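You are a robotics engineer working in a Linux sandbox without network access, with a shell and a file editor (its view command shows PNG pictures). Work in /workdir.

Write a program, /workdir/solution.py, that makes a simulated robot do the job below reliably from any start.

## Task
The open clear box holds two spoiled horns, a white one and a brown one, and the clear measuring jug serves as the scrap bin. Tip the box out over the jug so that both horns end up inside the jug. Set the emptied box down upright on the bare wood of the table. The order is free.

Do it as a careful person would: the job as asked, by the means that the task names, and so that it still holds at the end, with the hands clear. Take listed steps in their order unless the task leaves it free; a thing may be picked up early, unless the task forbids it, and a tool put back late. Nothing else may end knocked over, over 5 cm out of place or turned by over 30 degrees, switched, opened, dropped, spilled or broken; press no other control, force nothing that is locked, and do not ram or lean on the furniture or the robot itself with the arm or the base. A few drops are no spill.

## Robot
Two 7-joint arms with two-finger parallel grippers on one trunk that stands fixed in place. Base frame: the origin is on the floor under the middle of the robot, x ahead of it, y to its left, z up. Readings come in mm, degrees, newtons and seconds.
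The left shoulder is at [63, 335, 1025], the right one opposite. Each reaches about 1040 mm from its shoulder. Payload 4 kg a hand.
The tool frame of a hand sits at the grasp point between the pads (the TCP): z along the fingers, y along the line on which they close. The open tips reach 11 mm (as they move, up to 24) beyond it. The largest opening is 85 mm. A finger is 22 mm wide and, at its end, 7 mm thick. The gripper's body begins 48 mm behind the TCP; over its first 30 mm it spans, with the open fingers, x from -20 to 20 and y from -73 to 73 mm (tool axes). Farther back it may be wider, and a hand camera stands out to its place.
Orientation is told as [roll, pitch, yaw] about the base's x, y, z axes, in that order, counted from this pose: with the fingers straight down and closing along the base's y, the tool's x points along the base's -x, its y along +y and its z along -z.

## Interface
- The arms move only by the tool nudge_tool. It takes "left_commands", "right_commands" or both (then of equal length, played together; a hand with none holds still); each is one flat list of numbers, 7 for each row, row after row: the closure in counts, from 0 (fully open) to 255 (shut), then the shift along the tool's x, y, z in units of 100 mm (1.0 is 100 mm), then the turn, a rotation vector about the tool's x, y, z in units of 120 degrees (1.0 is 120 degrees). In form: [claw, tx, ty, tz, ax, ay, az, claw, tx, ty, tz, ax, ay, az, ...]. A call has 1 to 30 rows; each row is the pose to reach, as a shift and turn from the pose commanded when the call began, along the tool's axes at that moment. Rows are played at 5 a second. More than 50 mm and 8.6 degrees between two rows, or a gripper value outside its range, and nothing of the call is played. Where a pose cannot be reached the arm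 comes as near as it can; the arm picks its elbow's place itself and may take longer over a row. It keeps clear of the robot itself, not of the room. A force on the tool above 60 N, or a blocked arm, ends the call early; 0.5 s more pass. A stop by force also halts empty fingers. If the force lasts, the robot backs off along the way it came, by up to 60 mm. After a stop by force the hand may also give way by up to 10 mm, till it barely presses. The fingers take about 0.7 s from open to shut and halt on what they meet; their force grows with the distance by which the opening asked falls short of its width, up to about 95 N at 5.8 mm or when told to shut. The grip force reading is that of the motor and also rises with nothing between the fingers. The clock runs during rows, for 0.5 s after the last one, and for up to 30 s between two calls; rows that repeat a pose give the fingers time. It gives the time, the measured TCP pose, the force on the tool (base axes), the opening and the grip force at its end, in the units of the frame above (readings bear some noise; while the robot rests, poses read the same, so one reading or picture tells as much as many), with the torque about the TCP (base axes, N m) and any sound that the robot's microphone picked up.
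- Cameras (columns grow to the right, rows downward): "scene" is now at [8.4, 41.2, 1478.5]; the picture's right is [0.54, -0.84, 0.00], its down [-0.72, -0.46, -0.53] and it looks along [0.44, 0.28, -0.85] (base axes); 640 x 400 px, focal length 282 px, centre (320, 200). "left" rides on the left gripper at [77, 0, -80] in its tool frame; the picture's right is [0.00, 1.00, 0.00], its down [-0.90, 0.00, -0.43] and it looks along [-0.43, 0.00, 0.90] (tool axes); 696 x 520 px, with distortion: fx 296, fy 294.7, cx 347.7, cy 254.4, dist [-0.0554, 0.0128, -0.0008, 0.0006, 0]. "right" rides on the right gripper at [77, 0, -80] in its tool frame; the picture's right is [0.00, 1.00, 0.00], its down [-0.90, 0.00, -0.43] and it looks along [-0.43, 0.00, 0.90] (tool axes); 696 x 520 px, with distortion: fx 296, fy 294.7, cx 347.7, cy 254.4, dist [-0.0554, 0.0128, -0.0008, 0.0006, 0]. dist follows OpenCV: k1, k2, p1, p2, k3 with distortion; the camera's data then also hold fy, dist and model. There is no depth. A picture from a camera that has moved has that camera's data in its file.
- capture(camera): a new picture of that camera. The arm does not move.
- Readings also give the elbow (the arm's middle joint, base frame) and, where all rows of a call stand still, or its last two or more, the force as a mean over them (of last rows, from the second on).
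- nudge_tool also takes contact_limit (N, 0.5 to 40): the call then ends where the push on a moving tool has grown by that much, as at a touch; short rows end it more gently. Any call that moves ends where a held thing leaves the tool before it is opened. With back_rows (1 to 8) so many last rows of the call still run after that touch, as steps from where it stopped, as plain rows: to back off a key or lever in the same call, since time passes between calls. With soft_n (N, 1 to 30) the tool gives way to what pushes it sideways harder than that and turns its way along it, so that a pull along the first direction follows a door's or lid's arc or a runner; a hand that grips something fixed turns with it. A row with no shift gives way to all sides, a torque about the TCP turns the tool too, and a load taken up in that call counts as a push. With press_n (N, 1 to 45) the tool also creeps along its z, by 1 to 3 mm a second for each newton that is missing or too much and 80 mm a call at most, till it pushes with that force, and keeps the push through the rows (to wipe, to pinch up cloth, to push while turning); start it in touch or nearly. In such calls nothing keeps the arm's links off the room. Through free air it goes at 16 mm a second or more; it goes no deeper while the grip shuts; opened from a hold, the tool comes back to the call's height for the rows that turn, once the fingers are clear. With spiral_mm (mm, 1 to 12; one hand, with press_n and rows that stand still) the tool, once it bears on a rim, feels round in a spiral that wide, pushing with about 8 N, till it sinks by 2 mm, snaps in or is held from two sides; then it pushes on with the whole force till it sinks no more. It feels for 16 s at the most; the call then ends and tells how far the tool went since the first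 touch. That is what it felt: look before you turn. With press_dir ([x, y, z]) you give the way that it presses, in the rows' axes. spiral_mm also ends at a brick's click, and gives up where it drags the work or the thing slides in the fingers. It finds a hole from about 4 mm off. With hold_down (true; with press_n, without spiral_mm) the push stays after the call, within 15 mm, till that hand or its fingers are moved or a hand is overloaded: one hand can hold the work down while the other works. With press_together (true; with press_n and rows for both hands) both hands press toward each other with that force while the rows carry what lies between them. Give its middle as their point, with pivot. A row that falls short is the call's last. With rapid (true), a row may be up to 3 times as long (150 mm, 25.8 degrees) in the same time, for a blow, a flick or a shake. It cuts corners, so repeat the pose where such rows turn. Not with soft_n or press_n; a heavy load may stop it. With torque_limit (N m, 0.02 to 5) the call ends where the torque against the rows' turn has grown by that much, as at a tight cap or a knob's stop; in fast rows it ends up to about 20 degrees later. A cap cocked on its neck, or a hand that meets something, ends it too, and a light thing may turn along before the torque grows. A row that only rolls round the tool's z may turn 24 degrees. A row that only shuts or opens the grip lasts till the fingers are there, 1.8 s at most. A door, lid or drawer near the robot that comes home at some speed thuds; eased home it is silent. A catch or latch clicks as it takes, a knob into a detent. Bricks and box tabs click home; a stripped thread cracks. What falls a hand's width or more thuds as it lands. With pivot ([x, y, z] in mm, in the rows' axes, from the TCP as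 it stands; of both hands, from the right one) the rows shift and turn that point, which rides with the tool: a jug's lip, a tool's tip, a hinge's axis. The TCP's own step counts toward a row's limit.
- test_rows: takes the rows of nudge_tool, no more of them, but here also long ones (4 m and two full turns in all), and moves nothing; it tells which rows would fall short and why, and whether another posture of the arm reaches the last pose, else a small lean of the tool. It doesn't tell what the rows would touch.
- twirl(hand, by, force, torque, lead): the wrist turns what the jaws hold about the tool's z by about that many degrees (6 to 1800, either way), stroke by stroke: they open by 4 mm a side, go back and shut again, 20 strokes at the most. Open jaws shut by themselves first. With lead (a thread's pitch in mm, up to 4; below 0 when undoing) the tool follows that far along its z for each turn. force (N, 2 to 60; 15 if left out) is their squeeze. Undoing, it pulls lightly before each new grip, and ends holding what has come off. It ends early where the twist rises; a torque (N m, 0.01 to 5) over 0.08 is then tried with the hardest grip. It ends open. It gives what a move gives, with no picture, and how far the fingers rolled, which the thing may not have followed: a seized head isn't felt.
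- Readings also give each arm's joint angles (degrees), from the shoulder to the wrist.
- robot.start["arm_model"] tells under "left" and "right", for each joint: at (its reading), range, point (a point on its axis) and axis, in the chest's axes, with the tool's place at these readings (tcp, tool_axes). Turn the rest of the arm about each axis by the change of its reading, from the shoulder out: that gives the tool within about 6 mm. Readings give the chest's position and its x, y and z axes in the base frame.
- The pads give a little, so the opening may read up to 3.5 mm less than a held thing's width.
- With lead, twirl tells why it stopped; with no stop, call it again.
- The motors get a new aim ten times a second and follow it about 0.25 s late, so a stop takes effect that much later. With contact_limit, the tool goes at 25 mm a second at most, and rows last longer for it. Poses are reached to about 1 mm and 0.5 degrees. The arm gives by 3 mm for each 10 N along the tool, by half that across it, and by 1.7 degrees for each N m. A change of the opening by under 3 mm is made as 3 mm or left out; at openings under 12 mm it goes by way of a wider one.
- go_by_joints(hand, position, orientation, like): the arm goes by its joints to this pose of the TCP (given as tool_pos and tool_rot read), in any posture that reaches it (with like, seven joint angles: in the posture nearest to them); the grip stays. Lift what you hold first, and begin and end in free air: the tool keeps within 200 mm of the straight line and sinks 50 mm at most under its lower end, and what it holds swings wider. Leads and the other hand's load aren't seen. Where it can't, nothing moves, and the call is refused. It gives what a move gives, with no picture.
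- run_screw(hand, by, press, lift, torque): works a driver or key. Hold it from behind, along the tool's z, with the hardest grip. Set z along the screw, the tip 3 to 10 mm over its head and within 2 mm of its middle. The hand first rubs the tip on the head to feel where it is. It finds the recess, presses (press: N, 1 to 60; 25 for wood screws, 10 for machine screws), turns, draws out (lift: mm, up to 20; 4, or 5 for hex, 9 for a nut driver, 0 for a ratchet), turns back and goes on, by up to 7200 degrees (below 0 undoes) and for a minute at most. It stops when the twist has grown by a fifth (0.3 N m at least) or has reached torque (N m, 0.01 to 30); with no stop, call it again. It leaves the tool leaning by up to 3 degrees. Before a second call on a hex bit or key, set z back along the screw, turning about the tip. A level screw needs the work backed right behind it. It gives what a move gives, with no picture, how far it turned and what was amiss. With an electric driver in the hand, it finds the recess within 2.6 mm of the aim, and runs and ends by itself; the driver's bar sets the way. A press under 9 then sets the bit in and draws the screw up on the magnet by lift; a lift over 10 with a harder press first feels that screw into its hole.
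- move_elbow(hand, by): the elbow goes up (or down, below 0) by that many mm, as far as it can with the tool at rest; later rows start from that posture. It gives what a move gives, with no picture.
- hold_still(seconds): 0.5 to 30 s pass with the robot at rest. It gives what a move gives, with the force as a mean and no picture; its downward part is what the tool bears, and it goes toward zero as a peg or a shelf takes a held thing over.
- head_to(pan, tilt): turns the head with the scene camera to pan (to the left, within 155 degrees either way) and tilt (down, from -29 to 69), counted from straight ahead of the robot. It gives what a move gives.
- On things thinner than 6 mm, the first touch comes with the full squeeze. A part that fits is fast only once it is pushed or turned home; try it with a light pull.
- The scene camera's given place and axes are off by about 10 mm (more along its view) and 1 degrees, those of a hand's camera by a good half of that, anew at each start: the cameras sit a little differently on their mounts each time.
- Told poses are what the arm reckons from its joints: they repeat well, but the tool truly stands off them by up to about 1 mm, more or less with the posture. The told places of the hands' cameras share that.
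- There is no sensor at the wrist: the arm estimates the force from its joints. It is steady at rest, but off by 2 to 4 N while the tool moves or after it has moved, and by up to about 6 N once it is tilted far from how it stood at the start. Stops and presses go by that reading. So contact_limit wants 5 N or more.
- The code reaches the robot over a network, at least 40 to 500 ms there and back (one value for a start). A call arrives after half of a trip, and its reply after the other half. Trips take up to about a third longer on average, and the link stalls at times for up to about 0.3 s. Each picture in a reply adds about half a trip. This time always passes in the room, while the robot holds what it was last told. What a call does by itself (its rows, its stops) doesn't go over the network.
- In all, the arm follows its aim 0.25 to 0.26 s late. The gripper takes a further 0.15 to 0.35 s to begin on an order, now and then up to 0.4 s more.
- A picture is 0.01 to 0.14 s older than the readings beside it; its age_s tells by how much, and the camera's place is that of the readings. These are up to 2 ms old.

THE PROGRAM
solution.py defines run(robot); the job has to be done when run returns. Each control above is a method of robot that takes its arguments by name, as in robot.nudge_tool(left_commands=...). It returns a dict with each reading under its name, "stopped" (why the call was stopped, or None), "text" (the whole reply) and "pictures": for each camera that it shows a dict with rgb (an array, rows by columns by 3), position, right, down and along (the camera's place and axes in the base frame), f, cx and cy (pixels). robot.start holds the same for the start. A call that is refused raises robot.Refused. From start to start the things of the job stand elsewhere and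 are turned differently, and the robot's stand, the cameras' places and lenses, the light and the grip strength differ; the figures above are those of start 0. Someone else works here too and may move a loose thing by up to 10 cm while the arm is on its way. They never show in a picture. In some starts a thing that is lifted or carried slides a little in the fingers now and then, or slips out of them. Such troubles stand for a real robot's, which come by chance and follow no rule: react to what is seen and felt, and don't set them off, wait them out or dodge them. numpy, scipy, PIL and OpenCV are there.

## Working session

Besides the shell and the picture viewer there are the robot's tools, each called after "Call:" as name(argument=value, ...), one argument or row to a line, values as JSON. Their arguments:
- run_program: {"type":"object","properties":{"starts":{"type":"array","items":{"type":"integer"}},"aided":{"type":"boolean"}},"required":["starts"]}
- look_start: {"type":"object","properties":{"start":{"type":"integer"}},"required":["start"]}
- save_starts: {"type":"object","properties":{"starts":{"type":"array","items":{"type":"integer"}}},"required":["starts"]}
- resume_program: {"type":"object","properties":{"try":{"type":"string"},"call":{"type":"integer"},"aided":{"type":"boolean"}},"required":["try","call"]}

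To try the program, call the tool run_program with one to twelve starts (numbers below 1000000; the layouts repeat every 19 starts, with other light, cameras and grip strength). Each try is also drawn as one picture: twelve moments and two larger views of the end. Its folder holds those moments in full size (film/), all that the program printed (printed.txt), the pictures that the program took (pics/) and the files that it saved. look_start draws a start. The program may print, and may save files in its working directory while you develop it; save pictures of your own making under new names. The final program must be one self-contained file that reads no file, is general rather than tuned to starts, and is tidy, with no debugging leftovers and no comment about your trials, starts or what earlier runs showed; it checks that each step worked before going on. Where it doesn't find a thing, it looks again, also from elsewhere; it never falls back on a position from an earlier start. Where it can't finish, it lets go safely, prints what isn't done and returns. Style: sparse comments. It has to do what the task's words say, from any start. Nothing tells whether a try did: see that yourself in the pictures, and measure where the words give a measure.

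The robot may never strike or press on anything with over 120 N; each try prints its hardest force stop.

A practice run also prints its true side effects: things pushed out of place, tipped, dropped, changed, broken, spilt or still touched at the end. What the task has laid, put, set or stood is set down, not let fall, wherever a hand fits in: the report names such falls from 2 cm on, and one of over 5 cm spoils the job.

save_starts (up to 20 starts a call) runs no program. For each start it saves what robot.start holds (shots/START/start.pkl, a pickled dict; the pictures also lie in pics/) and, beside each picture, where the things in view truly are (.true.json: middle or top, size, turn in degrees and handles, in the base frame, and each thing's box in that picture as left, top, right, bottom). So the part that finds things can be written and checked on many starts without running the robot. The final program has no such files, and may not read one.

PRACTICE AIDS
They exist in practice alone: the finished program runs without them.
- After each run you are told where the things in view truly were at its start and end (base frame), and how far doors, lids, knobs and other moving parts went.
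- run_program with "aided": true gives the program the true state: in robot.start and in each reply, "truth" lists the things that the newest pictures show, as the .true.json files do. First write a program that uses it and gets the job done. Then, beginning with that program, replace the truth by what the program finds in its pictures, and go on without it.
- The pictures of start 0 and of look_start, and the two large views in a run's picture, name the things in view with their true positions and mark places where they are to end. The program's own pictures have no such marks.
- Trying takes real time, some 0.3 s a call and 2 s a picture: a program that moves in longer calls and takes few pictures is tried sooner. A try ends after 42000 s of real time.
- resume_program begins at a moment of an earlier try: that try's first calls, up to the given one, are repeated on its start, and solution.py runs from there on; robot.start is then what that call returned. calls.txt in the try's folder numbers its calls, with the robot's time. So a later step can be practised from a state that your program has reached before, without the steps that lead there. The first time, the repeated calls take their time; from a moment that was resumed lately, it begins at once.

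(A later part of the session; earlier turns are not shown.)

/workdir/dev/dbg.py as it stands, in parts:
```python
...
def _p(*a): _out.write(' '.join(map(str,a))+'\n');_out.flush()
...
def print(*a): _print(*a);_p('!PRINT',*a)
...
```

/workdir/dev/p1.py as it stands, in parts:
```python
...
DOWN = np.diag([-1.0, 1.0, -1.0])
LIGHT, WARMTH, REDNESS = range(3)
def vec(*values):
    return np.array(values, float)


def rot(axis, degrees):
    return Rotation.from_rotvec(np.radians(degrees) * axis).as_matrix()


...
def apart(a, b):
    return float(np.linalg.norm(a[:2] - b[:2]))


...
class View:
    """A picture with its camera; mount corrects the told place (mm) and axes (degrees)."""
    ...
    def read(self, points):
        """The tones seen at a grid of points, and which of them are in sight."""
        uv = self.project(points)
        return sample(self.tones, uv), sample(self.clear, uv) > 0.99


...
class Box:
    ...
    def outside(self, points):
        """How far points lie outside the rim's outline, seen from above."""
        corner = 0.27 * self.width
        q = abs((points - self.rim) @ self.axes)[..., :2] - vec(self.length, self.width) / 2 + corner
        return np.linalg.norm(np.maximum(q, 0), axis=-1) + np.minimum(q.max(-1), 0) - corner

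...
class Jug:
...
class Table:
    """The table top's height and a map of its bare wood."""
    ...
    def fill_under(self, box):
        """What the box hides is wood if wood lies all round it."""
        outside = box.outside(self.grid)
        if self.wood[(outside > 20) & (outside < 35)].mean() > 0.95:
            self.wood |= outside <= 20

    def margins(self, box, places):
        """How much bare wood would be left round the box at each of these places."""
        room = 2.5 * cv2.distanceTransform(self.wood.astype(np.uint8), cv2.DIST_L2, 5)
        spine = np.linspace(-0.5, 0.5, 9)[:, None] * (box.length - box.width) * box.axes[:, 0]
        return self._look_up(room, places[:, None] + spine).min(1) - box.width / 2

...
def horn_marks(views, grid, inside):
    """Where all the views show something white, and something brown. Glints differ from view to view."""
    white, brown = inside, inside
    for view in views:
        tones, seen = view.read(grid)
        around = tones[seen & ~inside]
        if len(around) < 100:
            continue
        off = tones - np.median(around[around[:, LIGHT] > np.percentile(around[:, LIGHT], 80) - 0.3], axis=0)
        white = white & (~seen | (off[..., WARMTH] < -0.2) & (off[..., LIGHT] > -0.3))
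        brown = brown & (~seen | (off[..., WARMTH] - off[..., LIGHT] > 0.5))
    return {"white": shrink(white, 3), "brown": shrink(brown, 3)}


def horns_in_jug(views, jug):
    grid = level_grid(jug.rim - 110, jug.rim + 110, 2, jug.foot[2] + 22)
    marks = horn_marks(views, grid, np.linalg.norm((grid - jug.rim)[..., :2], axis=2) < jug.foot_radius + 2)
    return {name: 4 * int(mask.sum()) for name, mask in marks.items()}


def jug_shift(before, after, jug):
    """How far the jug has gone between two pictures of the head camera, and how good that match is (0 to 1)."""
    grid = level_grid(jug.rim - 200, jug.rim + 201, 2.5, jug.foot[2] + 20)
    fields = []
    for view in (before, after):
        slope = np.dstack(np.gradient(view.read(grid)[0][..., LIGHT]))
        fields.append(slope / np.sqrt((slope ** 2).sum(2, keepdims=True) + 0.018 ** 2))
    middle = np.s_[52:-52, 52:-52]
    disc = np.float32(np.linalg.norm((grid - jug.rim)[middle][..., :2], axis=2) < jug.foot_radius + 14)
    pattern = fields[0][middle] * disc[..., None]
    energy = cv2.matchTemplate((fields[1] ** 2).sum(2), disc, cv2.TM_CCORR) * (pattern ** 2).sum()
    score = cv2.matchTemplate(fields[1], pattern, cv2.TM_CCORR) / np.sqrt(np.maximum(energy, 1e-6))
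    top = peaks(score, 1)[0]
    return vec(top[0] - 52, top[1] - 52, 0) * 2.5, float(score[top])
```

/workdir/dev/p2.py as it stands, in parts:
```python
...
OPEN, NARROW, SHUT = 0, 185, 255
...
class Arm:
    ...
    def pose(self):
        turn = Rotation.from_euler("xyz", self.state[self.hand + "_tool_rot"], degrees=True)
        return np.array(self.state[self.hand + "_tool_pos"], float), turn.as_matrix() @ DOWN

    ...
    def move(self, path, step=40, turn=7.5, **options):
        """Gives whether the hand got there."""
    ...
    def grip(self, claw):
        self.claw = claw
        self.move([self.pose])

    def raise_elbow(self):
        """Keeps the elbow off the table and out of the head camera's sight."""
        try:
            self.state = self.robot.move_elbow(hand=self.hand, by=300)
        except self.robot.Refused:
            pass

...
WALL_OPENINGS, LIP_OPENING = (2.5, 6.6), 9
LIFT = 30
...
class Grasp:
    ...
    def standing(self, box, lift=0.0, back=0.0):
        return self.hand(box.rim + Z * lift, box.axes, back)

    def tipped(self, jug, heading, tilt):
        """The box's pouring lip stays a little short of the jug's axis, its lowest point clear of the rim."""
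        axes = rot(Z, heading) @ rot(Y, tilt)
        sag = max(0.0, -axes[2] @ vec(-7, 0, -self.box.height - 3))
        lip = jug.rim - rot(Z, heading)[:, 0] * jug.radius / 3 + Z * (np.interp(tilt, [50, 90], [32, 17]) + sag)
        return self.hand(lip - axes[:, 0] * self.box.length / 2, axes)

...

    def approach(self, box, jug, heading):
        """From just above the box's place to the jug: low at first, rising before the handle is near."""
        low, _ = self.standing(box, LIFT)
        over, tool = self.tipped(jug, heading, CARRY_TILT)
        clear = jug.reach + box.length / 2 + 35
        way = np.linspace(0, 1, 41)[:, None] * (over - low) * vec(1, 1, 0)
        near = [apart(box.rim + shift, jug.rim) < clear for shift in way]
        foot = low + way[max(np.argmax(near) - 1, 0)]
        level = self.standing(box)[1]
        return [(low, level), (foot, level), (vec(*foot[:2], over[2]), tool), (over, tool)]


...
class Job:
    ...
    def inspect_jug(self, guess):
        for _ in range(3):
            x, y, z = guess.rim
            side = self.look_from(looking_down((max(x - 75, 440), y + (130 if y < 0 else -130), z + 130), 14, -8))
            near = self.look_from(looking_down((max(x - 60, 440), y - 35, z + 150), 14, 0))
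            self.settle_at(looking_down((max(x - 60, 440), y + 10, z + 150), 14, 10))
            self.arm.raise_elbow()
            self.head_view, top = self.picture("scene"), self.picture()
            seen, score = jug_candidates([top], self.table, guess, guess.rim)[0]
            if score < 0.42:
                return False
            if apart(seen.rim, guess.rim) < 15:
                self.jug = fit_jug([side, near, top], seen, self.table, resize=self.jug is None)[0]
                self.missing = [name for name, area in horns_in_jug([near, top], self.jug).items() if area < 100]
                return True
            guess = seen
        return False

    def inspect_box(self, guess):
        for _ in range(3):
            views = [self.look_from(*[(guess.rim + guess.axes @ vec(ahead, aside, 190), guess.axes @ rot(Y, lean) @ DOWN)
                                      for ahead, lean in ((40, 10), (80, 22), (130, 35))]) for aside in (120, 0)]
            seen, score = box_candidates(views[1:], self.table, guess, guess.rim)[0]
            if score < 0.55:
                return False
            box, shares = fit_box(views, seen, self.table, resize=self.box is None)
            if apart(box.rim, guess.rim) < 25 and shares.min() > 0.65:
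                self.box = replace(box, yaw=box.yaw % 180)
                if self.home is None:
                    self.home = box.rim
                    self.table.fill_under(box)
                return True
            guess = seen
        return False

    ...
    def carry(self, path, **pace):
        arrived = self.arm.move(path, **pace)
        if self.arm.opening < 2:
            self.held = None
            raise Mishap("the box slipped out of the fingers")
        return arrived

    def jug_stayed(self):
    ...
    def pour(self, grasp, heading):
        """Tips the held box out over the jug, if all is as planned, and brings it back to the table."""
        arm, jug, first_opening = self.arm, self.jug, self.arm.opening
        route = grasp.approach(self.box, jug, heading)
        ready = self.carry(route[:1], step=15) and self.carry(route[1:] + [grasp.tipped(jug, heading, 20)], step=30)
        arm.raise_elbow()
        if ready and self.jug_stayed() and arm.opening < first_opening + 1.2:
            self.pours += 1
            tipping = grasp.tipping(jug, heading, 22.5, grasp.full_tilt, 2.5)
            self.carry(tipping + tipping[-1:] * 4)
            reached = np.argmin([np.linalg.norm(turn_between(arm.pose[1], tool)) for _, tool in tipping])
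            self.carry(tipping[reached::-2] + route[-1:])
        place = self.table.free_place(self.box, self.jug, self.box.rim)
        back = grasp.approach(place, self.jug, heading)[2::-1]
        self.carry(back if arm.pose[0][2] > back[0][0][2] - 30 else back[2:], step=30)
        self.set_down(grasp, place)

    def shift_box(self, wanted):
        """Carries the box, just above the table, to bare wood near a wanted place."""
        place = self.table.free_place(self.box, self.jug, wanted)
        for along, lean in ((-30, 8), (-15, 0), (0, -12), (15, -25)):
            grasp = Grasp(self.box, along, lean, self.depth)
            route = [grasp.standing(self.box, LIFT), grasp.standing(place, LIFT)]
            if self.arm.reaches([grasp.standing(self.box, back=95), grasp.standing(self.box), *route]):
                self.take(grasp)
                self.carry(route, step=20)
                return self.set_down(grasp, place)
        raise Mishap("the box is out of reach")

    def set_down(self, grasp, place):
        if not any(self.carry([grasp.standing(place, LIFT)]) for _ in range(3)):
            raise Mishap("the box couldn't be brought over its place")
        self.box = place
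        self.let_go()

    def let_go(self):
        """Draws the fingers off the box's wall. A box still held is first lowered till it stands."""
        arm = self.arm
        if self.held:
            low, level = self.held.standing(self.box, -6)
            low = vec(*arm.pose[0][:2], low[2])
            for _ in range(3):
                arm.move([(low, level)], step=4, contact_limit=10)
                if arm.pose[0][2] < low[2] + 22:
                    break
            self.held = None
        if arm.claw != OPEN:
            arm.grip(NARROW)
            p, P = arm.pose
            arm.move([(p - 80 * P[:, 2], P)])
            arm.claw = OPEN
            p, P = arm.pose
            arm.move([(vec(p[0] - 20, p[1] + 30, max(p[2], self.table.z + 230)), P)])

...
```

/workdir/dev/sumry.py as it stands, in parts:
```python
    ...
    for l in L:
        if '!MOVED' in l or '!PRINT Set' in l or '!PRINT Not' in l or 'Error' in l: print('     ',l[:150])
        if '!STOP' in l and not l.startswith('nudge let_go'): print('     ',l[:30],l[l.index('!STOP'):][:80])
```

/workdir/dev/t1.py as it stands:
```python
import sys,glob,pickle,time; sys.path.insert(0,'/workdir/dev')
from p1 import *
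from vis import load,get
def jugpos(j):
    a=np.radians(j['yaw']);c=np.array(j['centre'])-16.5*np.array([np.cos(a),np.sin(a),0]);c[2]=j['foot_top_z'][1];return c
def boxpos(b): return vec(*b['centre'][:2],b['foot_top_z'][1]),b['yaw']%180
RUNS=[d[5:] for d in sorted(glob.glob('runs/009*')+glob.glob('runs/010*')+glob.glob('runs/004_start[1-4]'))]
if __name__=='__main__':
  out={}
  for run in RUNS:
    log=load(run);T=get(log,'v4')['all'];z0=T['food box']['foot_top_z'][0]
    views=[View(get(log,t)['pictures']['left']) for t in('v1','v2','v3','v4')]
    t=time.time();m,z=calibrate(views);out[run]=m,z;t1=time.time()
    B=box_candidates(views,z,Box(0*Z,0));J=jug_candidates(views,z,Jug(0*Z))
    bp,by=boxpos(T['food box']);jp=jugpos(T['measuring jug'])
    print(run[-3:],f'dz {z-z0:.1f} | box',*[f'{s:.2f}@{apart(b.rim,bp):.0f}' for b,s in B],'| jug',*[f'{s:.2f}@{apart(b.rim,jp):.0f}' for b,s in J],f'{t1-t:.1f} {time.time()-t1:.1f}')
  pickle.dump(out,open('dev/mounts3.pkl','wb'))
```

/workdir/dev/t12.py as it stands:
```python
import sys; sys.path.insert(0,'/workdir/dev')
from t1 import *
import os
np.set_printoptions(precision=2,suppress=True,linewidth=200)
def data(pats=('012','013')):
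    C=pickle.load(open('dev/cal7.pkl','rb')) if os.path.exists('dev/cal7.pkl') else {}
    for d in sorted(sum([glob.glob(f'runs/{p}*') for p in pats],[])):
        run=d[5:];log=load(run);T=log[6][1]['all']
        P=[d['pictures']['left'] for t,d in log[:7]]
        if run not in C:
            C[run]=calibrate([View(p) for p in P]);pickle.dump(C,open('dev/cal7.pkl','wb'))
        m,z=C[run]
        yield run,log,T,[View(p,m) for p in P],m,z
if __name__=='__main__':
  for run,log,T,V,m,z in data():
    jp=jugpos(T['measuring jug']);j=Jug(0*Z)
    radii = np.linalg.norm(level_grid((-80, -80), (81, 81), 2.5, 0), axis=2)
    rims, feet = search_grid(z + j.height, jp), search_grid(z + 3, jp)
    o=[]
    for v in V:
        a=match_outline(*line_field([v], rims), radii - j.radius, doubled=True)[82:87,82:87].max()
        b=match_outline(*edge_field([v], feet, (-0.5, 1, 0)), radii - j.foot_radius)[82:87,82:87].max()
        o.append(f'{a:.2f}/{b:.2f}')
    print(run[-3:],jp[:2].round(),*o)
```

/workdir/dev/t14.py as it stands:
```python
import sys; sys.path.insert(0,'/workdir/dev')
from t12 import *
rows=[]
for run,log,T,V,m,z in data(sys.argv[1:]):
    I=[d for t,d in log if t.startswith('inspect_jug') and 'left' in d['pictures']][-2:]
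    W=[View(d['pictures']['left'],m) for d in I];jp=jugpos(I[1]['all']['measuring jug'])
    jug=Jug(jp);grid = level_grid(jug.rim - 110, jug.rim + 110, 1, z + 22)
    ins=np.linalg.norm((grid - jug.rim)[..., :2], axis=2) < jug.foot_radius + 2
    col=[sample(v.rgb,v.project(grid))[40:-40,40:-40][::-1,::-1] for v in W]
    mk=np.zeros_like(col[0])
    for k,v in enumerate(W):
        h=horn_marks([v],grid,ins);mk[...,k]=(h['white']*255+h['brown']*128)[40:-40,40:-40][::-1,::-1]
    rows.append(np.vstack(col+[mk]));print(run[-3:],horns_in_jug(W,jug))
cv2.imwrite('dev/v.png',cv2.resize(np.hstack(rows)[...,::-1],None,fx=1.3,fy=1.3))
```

```bash
cd /workdir && tail -22 runs/014_start321/out.txt | cut -c1-150; echo; grep -v "^  pic" runs/014_start315/out.txt | cut -c1-130 | tail -32 | grep -v inspect_jug
```

```text
nudge let_go<set_down 80.8 [442.2, -116.8, 796.9] [-7.1, -8.0, 86.7] w 5.6 F [0.6, 0.9, 1.1] q [52, 53, -5, 71, 17, 59, 29] el 1278  !STOP stopped in 
nudge grip<let_go 82.0 [442.3, -116.5, 796.2] [-6.5, -7.9, 86.2] w 22.7 F [-0.4, -1.0, 0.2] q [52, 53, -5, 71, 17, 59, 30] el 1277  
nudge let_go<set_down 83.8 [432.5, -126.3, 874.4] [-6.5, -7.9, 86.2] w 22.7 F [0.8, -1.2, 0.1] q [53, 48, -6, 66, 16, 69, 31] el 1306  
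nudge let_go<set_down 86.4 [412.2, -97.0, 992.9] [-6.6, -8.2, 86.1] w 84.8 F [-0.1, 0.1, -0.9] q [52, 38, -8, 64, 15, 82, 33] el 1358  
nudge inspect_jug<<module> 90.0 [498.8, 7.3, 1037.0] [-8.0, 13.7, 178.2] w 84.8 F [0.3, -0.8, -0.3] q [53, 29, 15, 72, 8, 74, -42] el 1391  
  pic 16 inspect_jug<<module> left
nudge inspect_jug<<module> 91.7 [513.9, 101.7, 1057.6] [-0.1, 14.1, 179.9] w 84.8 F [1.4, -0.7, -1.6] q [41, 19, 14, 84, 2, 66, -29] el 1423  
  pic 17 inspect_jug<<module> left
nudge inspect_jug<<module> 93.2 [513.7, 147.0, 1057.3] [10.3, 13.8, -177.4] w 84.8 F [0.7, -1.2, -0.2] q [30, 13, 14, 92, -10, 59, -14] el 1434  
move_ raise_elbow<inspect_jug 94.2 [513.8, 146.8, 1057.2] [10.3, 13.8, -177.4] w 84.8 F [0.6, -1.1, -0.2] q [30, 13, 14, 92, -10, 59, -14] el 1434  
  pic 18 inspect_jug<<module> scene
  pic 19 inspect_jug<<module> left
# jug_candidates [([574.0, 137.0], 0.66), ([601.0, 22.0], 0.24), ([694.0, 194.0], 0.21)]
# fit_jug (array([575.2, 137.6, 907.3]), array([ 58.5,  48.7, 145.2]), array([57., 48., 21., 52., 94., 95.]))
# horns_in_jug {'white': 288, 'brown': 540}
nudge inspect_box<<module> 98.2 [366.6, -40.1, 1009.1] [0.1, 10.0, 85.4] w 84.8 F [0.0, 0.3, -0.9] q [39, 21, -9, 89, -5, 64, 49] el 1418  
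  pic 20 inspect_box<<module> left
nudge inspect_box<<module> 100.2 [487.1, -49.1, 1009.5] [0.1, 10.0, 85.4] w 84.8 F [-0.3, -0.7, -0.6] q [33, 34, -8, 68, -4, 73, 57] el 1374  
  pic 21 inspect_box<<module> left
# box_candidates [([484.0, -87.0], 0.76), ([489.0, 63.0], 0.38), ([446.0, -114.0], 0.35)]
# fit_box (array([482.8, -89.1, 819.2]), array([ 85.3, 162.4,  89.7,  57. ]), array([100.,  98.]))
!PRINT Done: both horns are in the jug and the box stands upright on the bare wood.

nudge pour<<module> 79.7 [563.3, 175.3, 1015.7] [172.4, 60.3, -91.7] w 5.7 F [1.1, -1.3, 0.5] q [-50, 99, -69, 92, -43, 61, 135] e
nudge pour<<module> 85.0 [563.9, 10.9, 991.6] [-6.5, 7.1, 91.0] w 5.7 F [0.8, 1.4, -0.1] q [22, 36, -18, 68, 9, 68, 50] el 1365  
nudge pour<<module> 88.5 [598.3, -126.6, 817.3] [-6.4, -7.8, 94.5] w 5.7 F [-1.2, 0.8, -0.5] q [43, 72, -8, 24, 18, 86, 39] el 115
nudge set_down<pour 89.5 [600.1, -126.8, 817.0] [-6.4, -7.8, 94.5] w 5.7 F [-1.4, 1.0, -0.4] q [43, 73, -8, 22, 18, 87, 39] el 115
nudge let_go<set_down 92.3 [599.9, -128.5, 790.5] [-7.1, -8.6, 95.1] w 5.2 F [0.9, 1.1, -0.4] q [44, 75, -7, 23, 18, 85, 38] el 11
nudge grip<let_go 93.7 [600.3, -127.3, 790.5] [-6.7, -8.1, 95.0] w 22.9 F [0.6, 1.3, 0.4] q [43, 74, -8, 24, 18, 84, 38] el 1140  
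nudge let_go<set_down 94.9 [591.4, -140.1, 869.1] [-6.7, -8.0, 94.9] w 22.9 F [0.7, 0.3, 0.2] q [45, 75, -7, 9, 17, 98, 40] el 113
!MOVED food box [637.0, -94.0, 783.0] -86.0 -> [560.0, -87.0, 783.0] -85.0 0
nudge let_go<set_down 96.5 [571.8, -109.9, 984.9] [-6.8, -8.0, 94.9] w 85.3 F [0.4, 0.5, 0.2] q [45, 64, -7, 12, 17, 106, 42] el 1
# jug_candidates [([602.0, 144.0], 0.68), ([550.0, -61.0], 0.22), ([560.0, -23.0], 0.22)]
# fit_jug (array([601.8, 144.8, 897. ]), array([ 58.6,  48.7, 142.9]), array([75., 85., 41., 44., 92., 82.]))
# horns_in_jug {'white': 600, 'brown': 968}
nudge inspect_box<<module> 110.0 [514.7, -62.2, 1000.8] [0.0, 10.0, 93.7] w 85.3 F [0.8, 1.2, 0.2] q [29, 38, -16, 62, 3, 73, 45] 
nudge inspect_box<<module> 112.7 [634.4, -54.8, 1000.2] [0.0, 10.0, 93.7] w 85.3 F [-0.8, 0.0, 0.2] q [27, 57, -14, 25, 4, 92, 52]
# box_candidates [([560.0, -87.0], 0.49), ([522.0, -57.0], 0.37), ([762.0, -22.0], 0.28)]
go_by go_by_joints<survey 115.4 [539.5, 120.3, 1160.1] [-0.2, 0.2, 89.9] w 85.3 F [1.0, -0.1, 0.7] q [26, 31, 5, 43, -3, 106, 68] 
nudge survey<<module> 119.8 [559.8, 379.9, 1130.8] [33.4, 16.9, -169.2] w 85.3 F [1.2, 1.2, 0.2] q [-14, 18, 19, 81, -43, 83, 33] 
nudge survey<<module> 123.0 [550.7, 79.5, 1149.9] [-0.1, 24.9, 180.0] w 85.3 F [0.5, 1.6, 0.8] q [42, 17, 10, 72, 11, 70, -34] el 
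nudge survey<<module> 126.4 [559.3, -126.4, 1124.3] [-4.3, 18.9, 178.7] w 85.3 F [0.4, 1.0, -0.2] q [50, 57, 10, 2, 8, 111, -41] e
nudge survey<<module> 128.8 [559.0, -9.7, 1120.7] [-33.8, 16.8, 169.0] w 85.3 F [0.5, 0.8, -0.6] q [57, 51, 28, 25, 16, 109, -27] 
nudge survey<<module> 132.0 [490.3, 79.7, 1119.2] [0.3, 52.1, -179.6] w 85.3 F [2.3, 0.2, -0.3] q [87, 4, 36, 113, 59, 44, -89] el
nudge survey<<module> 136.2 [679.1, 139.8, 1128.0] [0.0, 7.4, -179.9] w 85.3 F [-0.9, 0.9, 0.4] q [19, 54, 16, 4, -13, 115, -16] e
# box_candidates [([560.0, -85.0], 0.73), ([528.0, -122.0], 0.39), ([522.0, -55.0], 0.33)]
nudge inspect_box<<module> 141.7 [436.0, -54.9, 1000.7] [0.2, 10.0, 94.9] w 85.3 F [-0.1, 1.0, -0.1] q [38, 28, -5, 79, -5, 66, 44
nudge inspect_box<<module> 144.3 [556.6, -45.4, 1000.7] [-0.2, 9.8, 94.9] w 85.3 F [-0.7, -0.3, 0.3] q [31, 41, -4, 56, -5, 77, 52
# box_candidates [([560.0, -85.0], 0.77), ([522.0, -52.0], 0.28), ([528.0, -122.0], 0.28)]
# fit_box (array([559.4, -86.9, 810.3]), array([ 94.5, 162.1,  89.8,  56.2]), array([ 96., 100.]))
!PRINT Done: both horns are in the jug and the box stands upright on the bare wood.
```

```bash
cd /workdir && for s in 317 320; do echo == $s; grep -E "pour|let_go|grip<take|MOVED|jug_shift" runs/014_start$s/out.txt | grep -v "^  pic" | sed -E 's/ q \[[^]]*\]//' | cut -c1-140 | head -16; done
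```

```text
== 317
nudge grip<take 57.3 [526.4, -51.9, 790.1] [-7.0, -14.9, 96.1] w 5.2 F [1.3, -0.9, 1.8] el 1238  
nudge pour<<module> 58.6 [525.3, -52.7, 819.2] [-6.5, -14.9, 96.5] w 7.6 F [-0.1, 1.3, -1.9] el 1250  
nudge pour<<module> 62.3 [437.1, 118.9, 1003.0] [-6.0, 5.0, 91.6] w 5.6 F [0.6, -0.4, -1.7] el 1433  
move_ raise_elbow<pour 63.3 [437.1, 118.8, 1002.8] [-6.4, 5.0, 91.6] w 5.6 F [-0.4, 0.8, -1.4] el 1433  
# jug_shift (array([0., 0., 0.]), 0.9722177982330322)
nudge pour<<module> 69.0 [435.7, 188.1, 1029.5] [-1.8, 65.1, 94.9] w 5.6 F [0.8, 0.4, 0.2] el 1407  
nudge pour<<module> 74.4 [437.1, 284.5, 1017.7] [170.8, 65.0, -93.5] w 5.6 F [-0.6, -1.3, 2.4] el 1178 !HEARD thud 
nudge pour<<module> 79.9 [437.4, 117.5, 994.6] [-6.3, 0.1, 91.6] w 5.6 F [-1.0, 2.1, 0.8] el 1427  
nudge pour<<module> 83.5 [524.1, -53.3, 819.7] [-6.8, -14.8, 96.1] w 5.6 F [-0.7, 0.9, -1.3] el 1249  
nudge set_down<pour 84.4 [526.0, -51.8, 819.2] [-6.6, -14.7, 96.6] w 5.6 F [-0.2, 1.8, -1.3] el 1247  
nudge let_go<set_down 86.7 [526.0, -52.5, 800.4] [-7.0, -15.7, 96.7] w 5.6 F [0.8, 0.6, -2.4] el 1236  !STOP stopped in row 8 (left hand): t
!MOVED food box [562.0, -19.0, 789.0] -85.0 -> [554.0, -21.0, 788.0] -87.0 4
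nudge grip<let_go 87.9 [525.8, -51.7, 800.6] [-6.7, -15.2, 96.6] w 22.8 F [1.0, -0.4, -0.5] el 1238  
!MOVED food box [554.0, -21.0, 788.0] -87.0 -> [552.0, -19.0, 784.0] -78.0 0
nudge let_go<set_down 89.0 [518.4, -73.4, 877.6] [-6.7, -15.1, 96.6] w 22.8 F [2.2, 1.0, -1.6] el 1257  
nudge let_go<set_down 90.8 [499.2, -42.8, 987.3] [-6.6, -14.9, 96.4] w 84.8 F [1.5, 0.2, -1.6] el 1315  
== 320
nudge grip<take 65.0 [539.1, -119.5, 798.7] [-6.6, -15.0, 88.5] w 5.3 F [0.3, 2.1, 0.3] el 1188  
nudge pour<<module> 67.1 [538.8, -118.9, 828.1] [-6.6, -14.7, 88.2] w 7.8 F [0.0, 0.9, -1.0] el 1202  
nudge pour<<module> 71.5 [579.1, 161.5, 1011.9] [-6.3, 4.9, 91.6] w 7.8 F [1.2, 1.0, -1.9] el 1393  
move_ raise_elbow<pour 72.7 [579.2, 162.3, 1011.2] [-6.4, 5.4, 91.6] w 7.8 F [0.5, 1.3, -1.9] el 1394  
# jug_shift (array([0., 0., 0.]), 0.9007220268249512)
nudge pour<<module> 77.5 [538.8, -119.2, 827.9] [-6.6, -15.2, 88.3] w 7.8 F [1.0, 2.1, -1.6] el 1199  
nudge set_down<pour 78.6 [539.8, -118.8, 829.0] [-6.6, -15.1, 88.3] w 7.8 F [0.9, 1.7, -1.8] el 1199  
nudge let_go<set_down 80.6 [539.7, -119.2, 821.7] [-7.3, -15.2, 88.8] w 7.1 F [0.5, 1.8, 0.0] el 1198  !STOP stopped in row 6 (left hand): t
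nudge let_go<set_down 82.3 [539.0, -120.0, 821.0] [-7.1, -15.3, 88.7] w 6.8 F [0.3, 2.4, 0.3] el 1196  !STOP stopped in row 4 (left hand): t
nudge let_go<set_down 84.0 [540.2, -118.8, 820.8] [-6.8, -15.4, 88.3] w 6.8 F [0.8, 1.8, 0.9] el 1194  !STOP stopped in row 4 (left hand): t
!MOVED food box [583.0, -93.0, 799.0] -94.0 -> [581.0, -95.0, 795.0] -96.0 0
nudge grip<let_go 85.5 [539.4, -119.0, 820.2] [-6.4, -14.5, 88.2] w 22.9 F [1.4, 1.3, -0.1] el 1199  
nudge let_go<set_down 86.7 [529.5, -138.9, 896.7] [-6.4, -14.4, 88.1] w 22.9 F [1.2, 0.5, -0.8] el 1204  
nudge let_go<set_down 88.7 [510.2, -109.1, 996.1] [-6.5, -14.7, 88.1] w 85.2 F [0.2, 1.0, -0.3] el 1261  
nudge grip<take 118.6 [538.4, -121.1, 799.8] [-6.7, -14.8, 86.2] w 5.3 F [2.0, 1.0, 1.5] el 1194  
nudge pour<<module> 120.4 [537.1, -120.4, 828.7] [-6.5, -14.6, 86.2] w 5.3 F [1.6, 0.2, -2.1] el 1206  
```

```bash
cd /workdir && cat > dev/t15.py <<'EOF'
import sys; sys.path.insert(0,'/workdir/dev')
from t12 import *
ims=[]
for run,log,T,V,m,z in data(sys.argv[1:]):
    tb=Table(V,z);bp,by=boxpos(T['food box']);b=Box(bp,by);o=b.outside(tb.grid)
    ring=tb.wood[(o>20)&(o<35)].mean();w=tb.wood.copy();tb.fill_under(b)
    print(run[-3:],'%.2f'%ring,'%.0f'%tb.margins(b,bp[None])[0],end=' | ')
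    im=np.dstack([w*255]*3).astype(np.uint8);im[abs(o)<1.5]=(0,0,255);ims.append(cv2.resize(im[::-1,::-1],None,fx=.6,fy=.6,interpolation=cv2.INTER_AREA))
    if run.endswith('321'): cv2.imwrite('dev/v.png',cv2.resize(np.vstack([np.hstack([v.rgb for v in V[:4]]),np.hstack([v.rgb for v in V[4:]+V[:1]])])[...,::-1],None,fx=.5,fy=.5,interpolation=cv2.INTER_AREA))
while len(ims)%4: ims.append(ims[0]*0)
cv2.imwrite('dev/w.png',np.vstack([np.hstack(ims[i:i+4]) for i in range(0,len(ims),4)]))
EOF
python3 dev/t15.py 014
```

```text
310 1.00 95 | 311 1.00 95 | 312 1.00 88 | 313 1.00 96 | 314 1.00 93 | 315 1.00 95 | 316 1.00 95 | 317 1.00 95 | 318 1.00 95 | 319 1.00 97 | 320 1.00 88 | 321 0.95 -45 | 
```

View /workdir/dev/w.png

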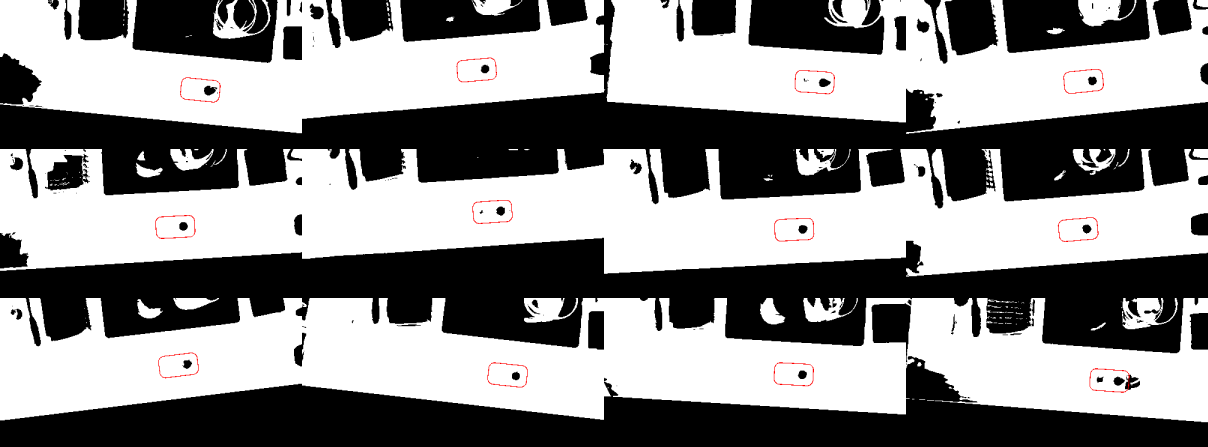

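View /workdir/dev/v.png

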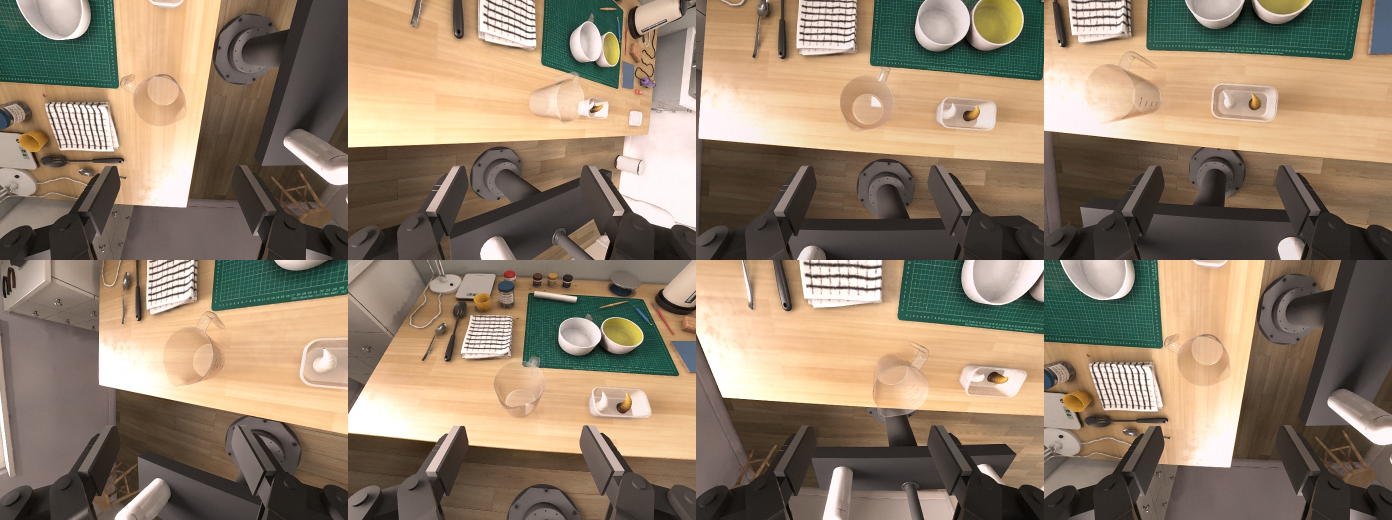

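```bash
cd /workdir && python3 - <<'EOF'
def rep(a,b,n=1):
    global s
    assert s.count(a)==n,(a,s.count(a))
    s=s.replace(a,b)
s=open('dev/p1.py').read()
rep('''        """What the box hides is wood if wood lies all round it."""
        outside = box.outside(self.grid)
        if self.wood[(outside > 20) & (outside < 35)].mean() > 0.95:
            self.wood |= outside <= 20
''','''        """Patches that the box hides are wood if wood lies all round them."""
        _, patches = cv2.connectedComponents(np.uint8(~self.wood))
        self.wood |= ~np.isin(patches, patches[box.outside(self.grid) > 80])
''')
open('dev/p1.py','w').write(s)
s=open('dev/p2.py').read()
rep('''            if score < 0.55:
                return False
''','''            if score < 0.42:
                return False
''')
rep("if apart(box.rim, guess.rim) < 25 and shares.min() > 0.65:","if score > 0.55 and shares.min() > 0.65 and apart(box.rim, guess.rim) < 25:")
rep('''        arm, jug, first_opening = self.arm, self.jug, self.arm.opening
        route = grasp.approach(self.box, jug, heading)
        ready = self.carry(route[:1], step=15) and self.carry(route[1:] + [grasp.tipped(jug, heading, 20)], step=30)
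        arm.raise_elbow()
        if ready and self.jug_stayed() and arm.opening < first_opening + 1.2:
''','''        arm, jug, slid = self.arm, self.jug, self.arm.opening + 1.2
        route = grasp.approach(self.box, jug, heading)
        legs = ((route[:1], 15), (route[1:2], 30), (route[2:] + [grasp.tipped(jug, heading, 20)], 30))
        ready = all(self.carry(leg, step=step) and arm.opening < slid for leg, step in legs)
        arm.raise_elbow()
        if ready and self.jug_stayed():
''')
open('dev/p2.py','w').write(s)
EOF
sed -i "s/\[-2:\]$/[-2:]/" dev/t14.py; python3 dev/t15.py 012 013 014; echo; python3 dev/t14.py 014_start31[158] 014_start32[01] 014_start313
```

```text
200 1.00 97 | 202 1.00 95 | 206 0.96 87 | 207 0.98 91 | 208 1.00 95 | 209 0.99 91 | 210 1.00 92 | 211 1.00 96 | 304 1.00 90 | 305 1.00 93 | 306 1.00 95 | 307 1.00 88 | 308 1.00 91 | 309 1.00 95 | 310 1.00 95 | 311 1.00 95 | 312 1.00 88 | 313 1.00 96 | 314 1.00 93 | 315 1.00 95 | 316 1.00 95 | 317 1.00 95 | 318 1.00 95 | 319 1.00 97 | 320 1.00 88 | 321 0.95 89 | 
311 {'white': 1052, 'brown': 416}
313 {'white': 960, 'brown': 500}
315 {'white': 592, 'brown': 984}
318 {'white': 1228, 'brown': 348}
320 {'white': 936, 'brown': 992}
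321 {'white': 256, 'brown': 540}
```

View /workdir/dev/v.png

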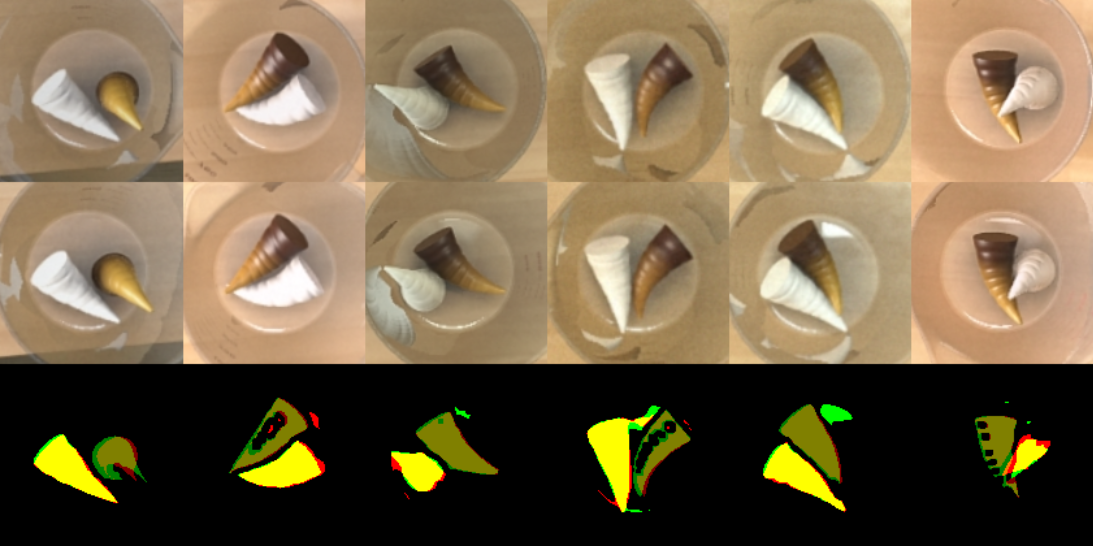

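```bash
cd /workdir && cat > dev/t16.py <<'EOF'
import sys; sys.path.insert(0,'/workdir/dev')
from t12 import *
import p1,inspect
src=inspect.getsource(p1.horn_marks);D=[]
for run,log,T,V,m,z in data(sys.argv[1:]):
    I=[d for t,d in log if t.startswith('inspect_jug') and 'left' in d['pictures']]
    D.append([([View(d['pictures']['left'],m) for d in J],Jug(jugpos(J[1]['all']['measuring jug']))) for J in (I[1:3],I[-2:])])
for a,b in((-.2,-.3),(-.2,-.45),(-.16,-.3),(-.16,-.45),(-.12,-.45)):
    exec(src.replace('< -0.2)',f'< {a})').replace('> -0.3))',f'> {b}))'),p1.__dict__)
    print(a,b,[p1.horns_in_jug(*d[0])['white'] for d in D],[p1.horns_in_jug(*d[1])['white'] for d in D])
EOF
python3 dev/t16.py 014
```

```text
-0.2 -0.3 [0, 0, 0, 0, 0, 0, 0, 0, 0, 0, 0, 0] [988, 1052, 1224, 960, 864, 592, 1096, 916, 1228, 1036, 936, 256]
-0.2 -0.45 [0, 0, 0, 0, 0, 0, 0, 0, 0, 0, 0, 0] [1088, 1072, 1272, 980, 900, 624, 1100, 960, 1376, 1332, 960, 260]
-0.16 -0.3 [0, 0, 0, 0, 0, 0, 0, 0, 0, 0, 0, 0] [1072, 1100, 1288, 1024, 1016, 656, 1152, 988, 1388, 1196, 1156, 432]
-0.16 -0.45 [0, 0, 0, 0, 0, 0, 0, 0, 0, 0, 0, 0] [1304, 1152, 1360, 1128, 1060, 692, 1168, 1040, 1548, 1516, 1200, 468]
-0.12 -0.45 [0, 0, 96, 0, 0, 0, 0, 0, 340, 296, 0, 0] [1476, 1364, 1580, 1556, 1412, 820, 1412, 1168, 1876, 1840, 2328, 804]
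```

```bash
cd /workdir && python3 - <<'EOF'
def rep(a,b,n=1):
    global s
    assert s.count(a)==n,(a,s.count(a))
    s=s.replace(a,b)
s=open('dev/p1.py').read()
rep("(off[..., WARMTH] < -0.2)","(off[..., WARMTH] < -0.17)")
open('dev/p1.py','w').write(s)
s=open('dev/p2.py').read()
rep("def approach(self, box, jug, heading):","def approach(self, box, jug, heading, lift=LIFT):")
rep("low, _ = self.standing(box, LIFT)","low, _ = self.standing(box, lift)")
rep('''                self.missing = [name for name, area in horns_in_jug([near, top], self.jug).items() if area < 100]
''','''                if self.pours:
                    self.missing = [name for name, area in horns_in_jug([near, top], self.jug).items() if area < 100]
''')
rep('''        back = grasp.approach(place, self.jug, heading)[2::-1]
        self.carry(back if arm.pose[0][2] > back[0][0][2] - 30 else back[2:], step=30)
        self.set_down(grasp, place)
''','''        lift = LIFT if arm.opening < slid else LIFT + 20
        back = grasp.approach(place, self.jug, heading, lift)[2::-1]
        self.carry(back if arm.pose[0][2] > back[0][0][2] - 30 else back[2:], step=30)
        self.set_down(place, back[-1])
''')
rep("return self.set_down(grasp, place)","return self.set_down(place, route[-1])")
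rep('''    def set_down(self, grasp, place):
        if not any(self.carry([grasp.standing(place, LIFT)]) for _ in range(3)):''','''    def set_down(self, place, above):
        if not any(self.carry([above]) for _ in range(3)):''')
rep("if arm.pose[0][2] < low[2] + 22:","if arm.pose[0][2] < low[2] + (22 if arm.opening < WALL_OPENINGS[1] else 36):")
open('dev/p2.py','w').write(s)
EOF
cat > dev/hooks.py <<'EOF'

_n={}
def _once(k):
    _n[k]=_n.get(k,0)+1;return _n[k]
_take,_plan,_carry,_ij,_sd=Job.take,Job.plan_pour,Job.carry,Job.inspect_jug,Job.set_down
def plan_pour(s):
    k=_once('plan')
    if k==1:
        _p('!PRINT Setup: box estimate corrupted');d=np.random.default_rng(int(s.box.rim[0]*7)).uniform(0,360);s.box=replace(s.box,rim=s.box.rim+rot(Z,d)@X*45)
    if k==3: _p('!PRINT Setup: no plan');return None
    if k==4:
        a=s.arm;here=a.pose;j=s.jug;d=rot(Z,[60,90,120][int(j.rim[1])%3])@X;R=rot(Z,90)@DOWN
        p=j.foot+Z*45-d*(j.reach+10);a.claw=SHUT
        a.move([(vec(*p[:2],here[0][2]),R),(p,R)]);a.move([(p+d*110,R)],step=8);a.move([(p+d*90,R),(p+d*70+Z*220,R)]);a.claw=OPEN;a.move([here]);a.raise_elbow()
        _p('!PRINT Setup: jug pushed')
    return _plan(s)
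def carry(s,path,**k):
    r=_carry(s,path,**k)
    if _once('carry')==1:
        _p('!PRINT Setup: grip lost');a=s.arm;p,P=a.pose;a.move([(p-Z*18,P)]);a.grip(NARROW);a.move([(p+Z*40,P)]);a.grip(SHUT);return _carry(s,[a.pose])
    return r
def set_down(s,place,above):
    _sd(s,place,above)
    if s.pours and _once('sd')==1:
        _p('!PRINT Setup: map spoiled');s.table.wood[(place.outside(s.table.grid-vec(60,0,0))<0)]=False
Job.plan_pour,Job.carry,Job.set_down=plan_pour,carry,set_down
EOF
cat dev/p1.py dev/p2.py dev/dbg.py dev/hooks.py > solution.py; sed -i "s/'!PRINT Set' in l/'!PRINT Set' in l/" dev/sumry.py
```

```text
(no output)
```

Call:
run_program(
  starts=[324,332,333],
  aided=true,
)

```text
start 324: the program ran to its end; ended at 313 s after 224 calls; force stops 0; side effects: none; picture: runs/015_start324/film.png
truly, at the start (base frame, mm): left horn middle [579.0, -99.0, 791.0], turned -89.0 degrees; measuring jug middle [558.0, 191.0, 828.0], turned -52.0 degrees; painted horn middle [579.0, -168.0, 792.0], turned -89.0 degrees; food box middle [575.0, -135.0, 786.0], turned -89.0 degrees; craft table top [871.0, -130.0, 756.0], turned -89.0 degrees
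truly, at the end (base frame, mm): left horn middle [548.0, 261.0, 771.0], turned -83.0 degrees; measuring jug middle [559.0, 237.0, 828.0], turned -52.0 degrees; painted horn middle [542.0, 235.0, 771.0], turned -105.0 degrees; food box middle [515.0, -195.0, 786.0], turned -86.0 degrees; craft table top [871.0, -130.0, 756.0], turned -89.0 degrees; white bowl middle [836.0, -43.0, 789.0], turned -89.0 degrees; green bowl middle [854.0, -196.0, 789.0], turned -89.0 degrees
Setback: the box is no longer where it was.
Setback: the box slipped out of the fingers.
Done: both horns are in the jug and the box stands upright on the bare wood.

start 332: the program ran to its end; ended at 373 s after 254 calls; force stops 0; side effects: jug was pushed out of place; picture: runs/015_start332/film.png
truly, at the start (base frame, mm): left horn middle [560.0, -5.0, 801.0], turned -84.0 degrees; measuring jug middle [467.0, 303.0, 839.0], turned -135.0 degrees; painted horn middle [567.0, -74.0, 802.0], turned -84.0 degrees; food box middle [560.0, -41.0, 796.0], turned -84.0 degrees; craft table top [854.0, -11.0, 766.0], turned -84.0 degrees
truly, at the end (base frame, mm): left horn middle [569.0, 430.0, 781.0], turned 154.0 degrees; measuring jug middle [583.0, 433.0, 839.0], turned -146.0 degrees; painted horn middle [613.0, 438.0, 781.0], turned -15.0 degrees; food box middle [559.0, -72.0, 796.0], turned -83.0 degrees; craft table top [854.0, -11.0, 766.0], turned -84.0 degrees; white bowl middle [817.0, 79.0, 799.0], turned -84.0 degrees; green bowl middle [849.0, -81.0, 799.0], turned -84.0 degrees; cutting mat middle [918.0, 1.0, 767.0], turned -84.0 degrees
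Setback: the box is no longer where it was.
Setback: the box slipped out of the fingers.
Done: both horns are in the jug and the box stands upright on the bare wood.

start 333: the program ran to its end; ended at 316 s after 263 calls; force stops 0; side effects: none; picture: runs/015_start333/film.png
truly, at the start (base frame, mm): left horn middle [576.0, 4.0, 787.0], turned -87.0 degrees; measuring jug middle [502.0, 378.0, 825.0], turned -40.0 degrees; painted horn middle [580.0, -65.0, 788.0], turned -87.0 degrees; food box middle [574.0, -32.0, 783.0], turned -87.0 degrees; craft table top [870.0, -15.0, 753.0], turned -87.0 degrees
truly, at the end (base frame, mm): left horn middle [554.0, 457.0, 767.0], turned 112.0 degrees; measuring jug middle [585.0, 434.0, 825.0], turned -44.0 degrees; painted horn middle [578.0, 440.0, 768.0], turned 82.0 degrees; food box middle [513.0, -93.0, 783.0], turned -84.0 degrees; white bowl middle [835.0, 72.0, 786.0], turned -87.0 degrees; green bowl middle [860.0, -81.0, 786.0], turned -87.0 degrees
Setback: the box is no longer where it was.
Setback: the box slipped out of the fingers.
Done: both horns are in the jug and the box stands upright on the bare wood.
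```

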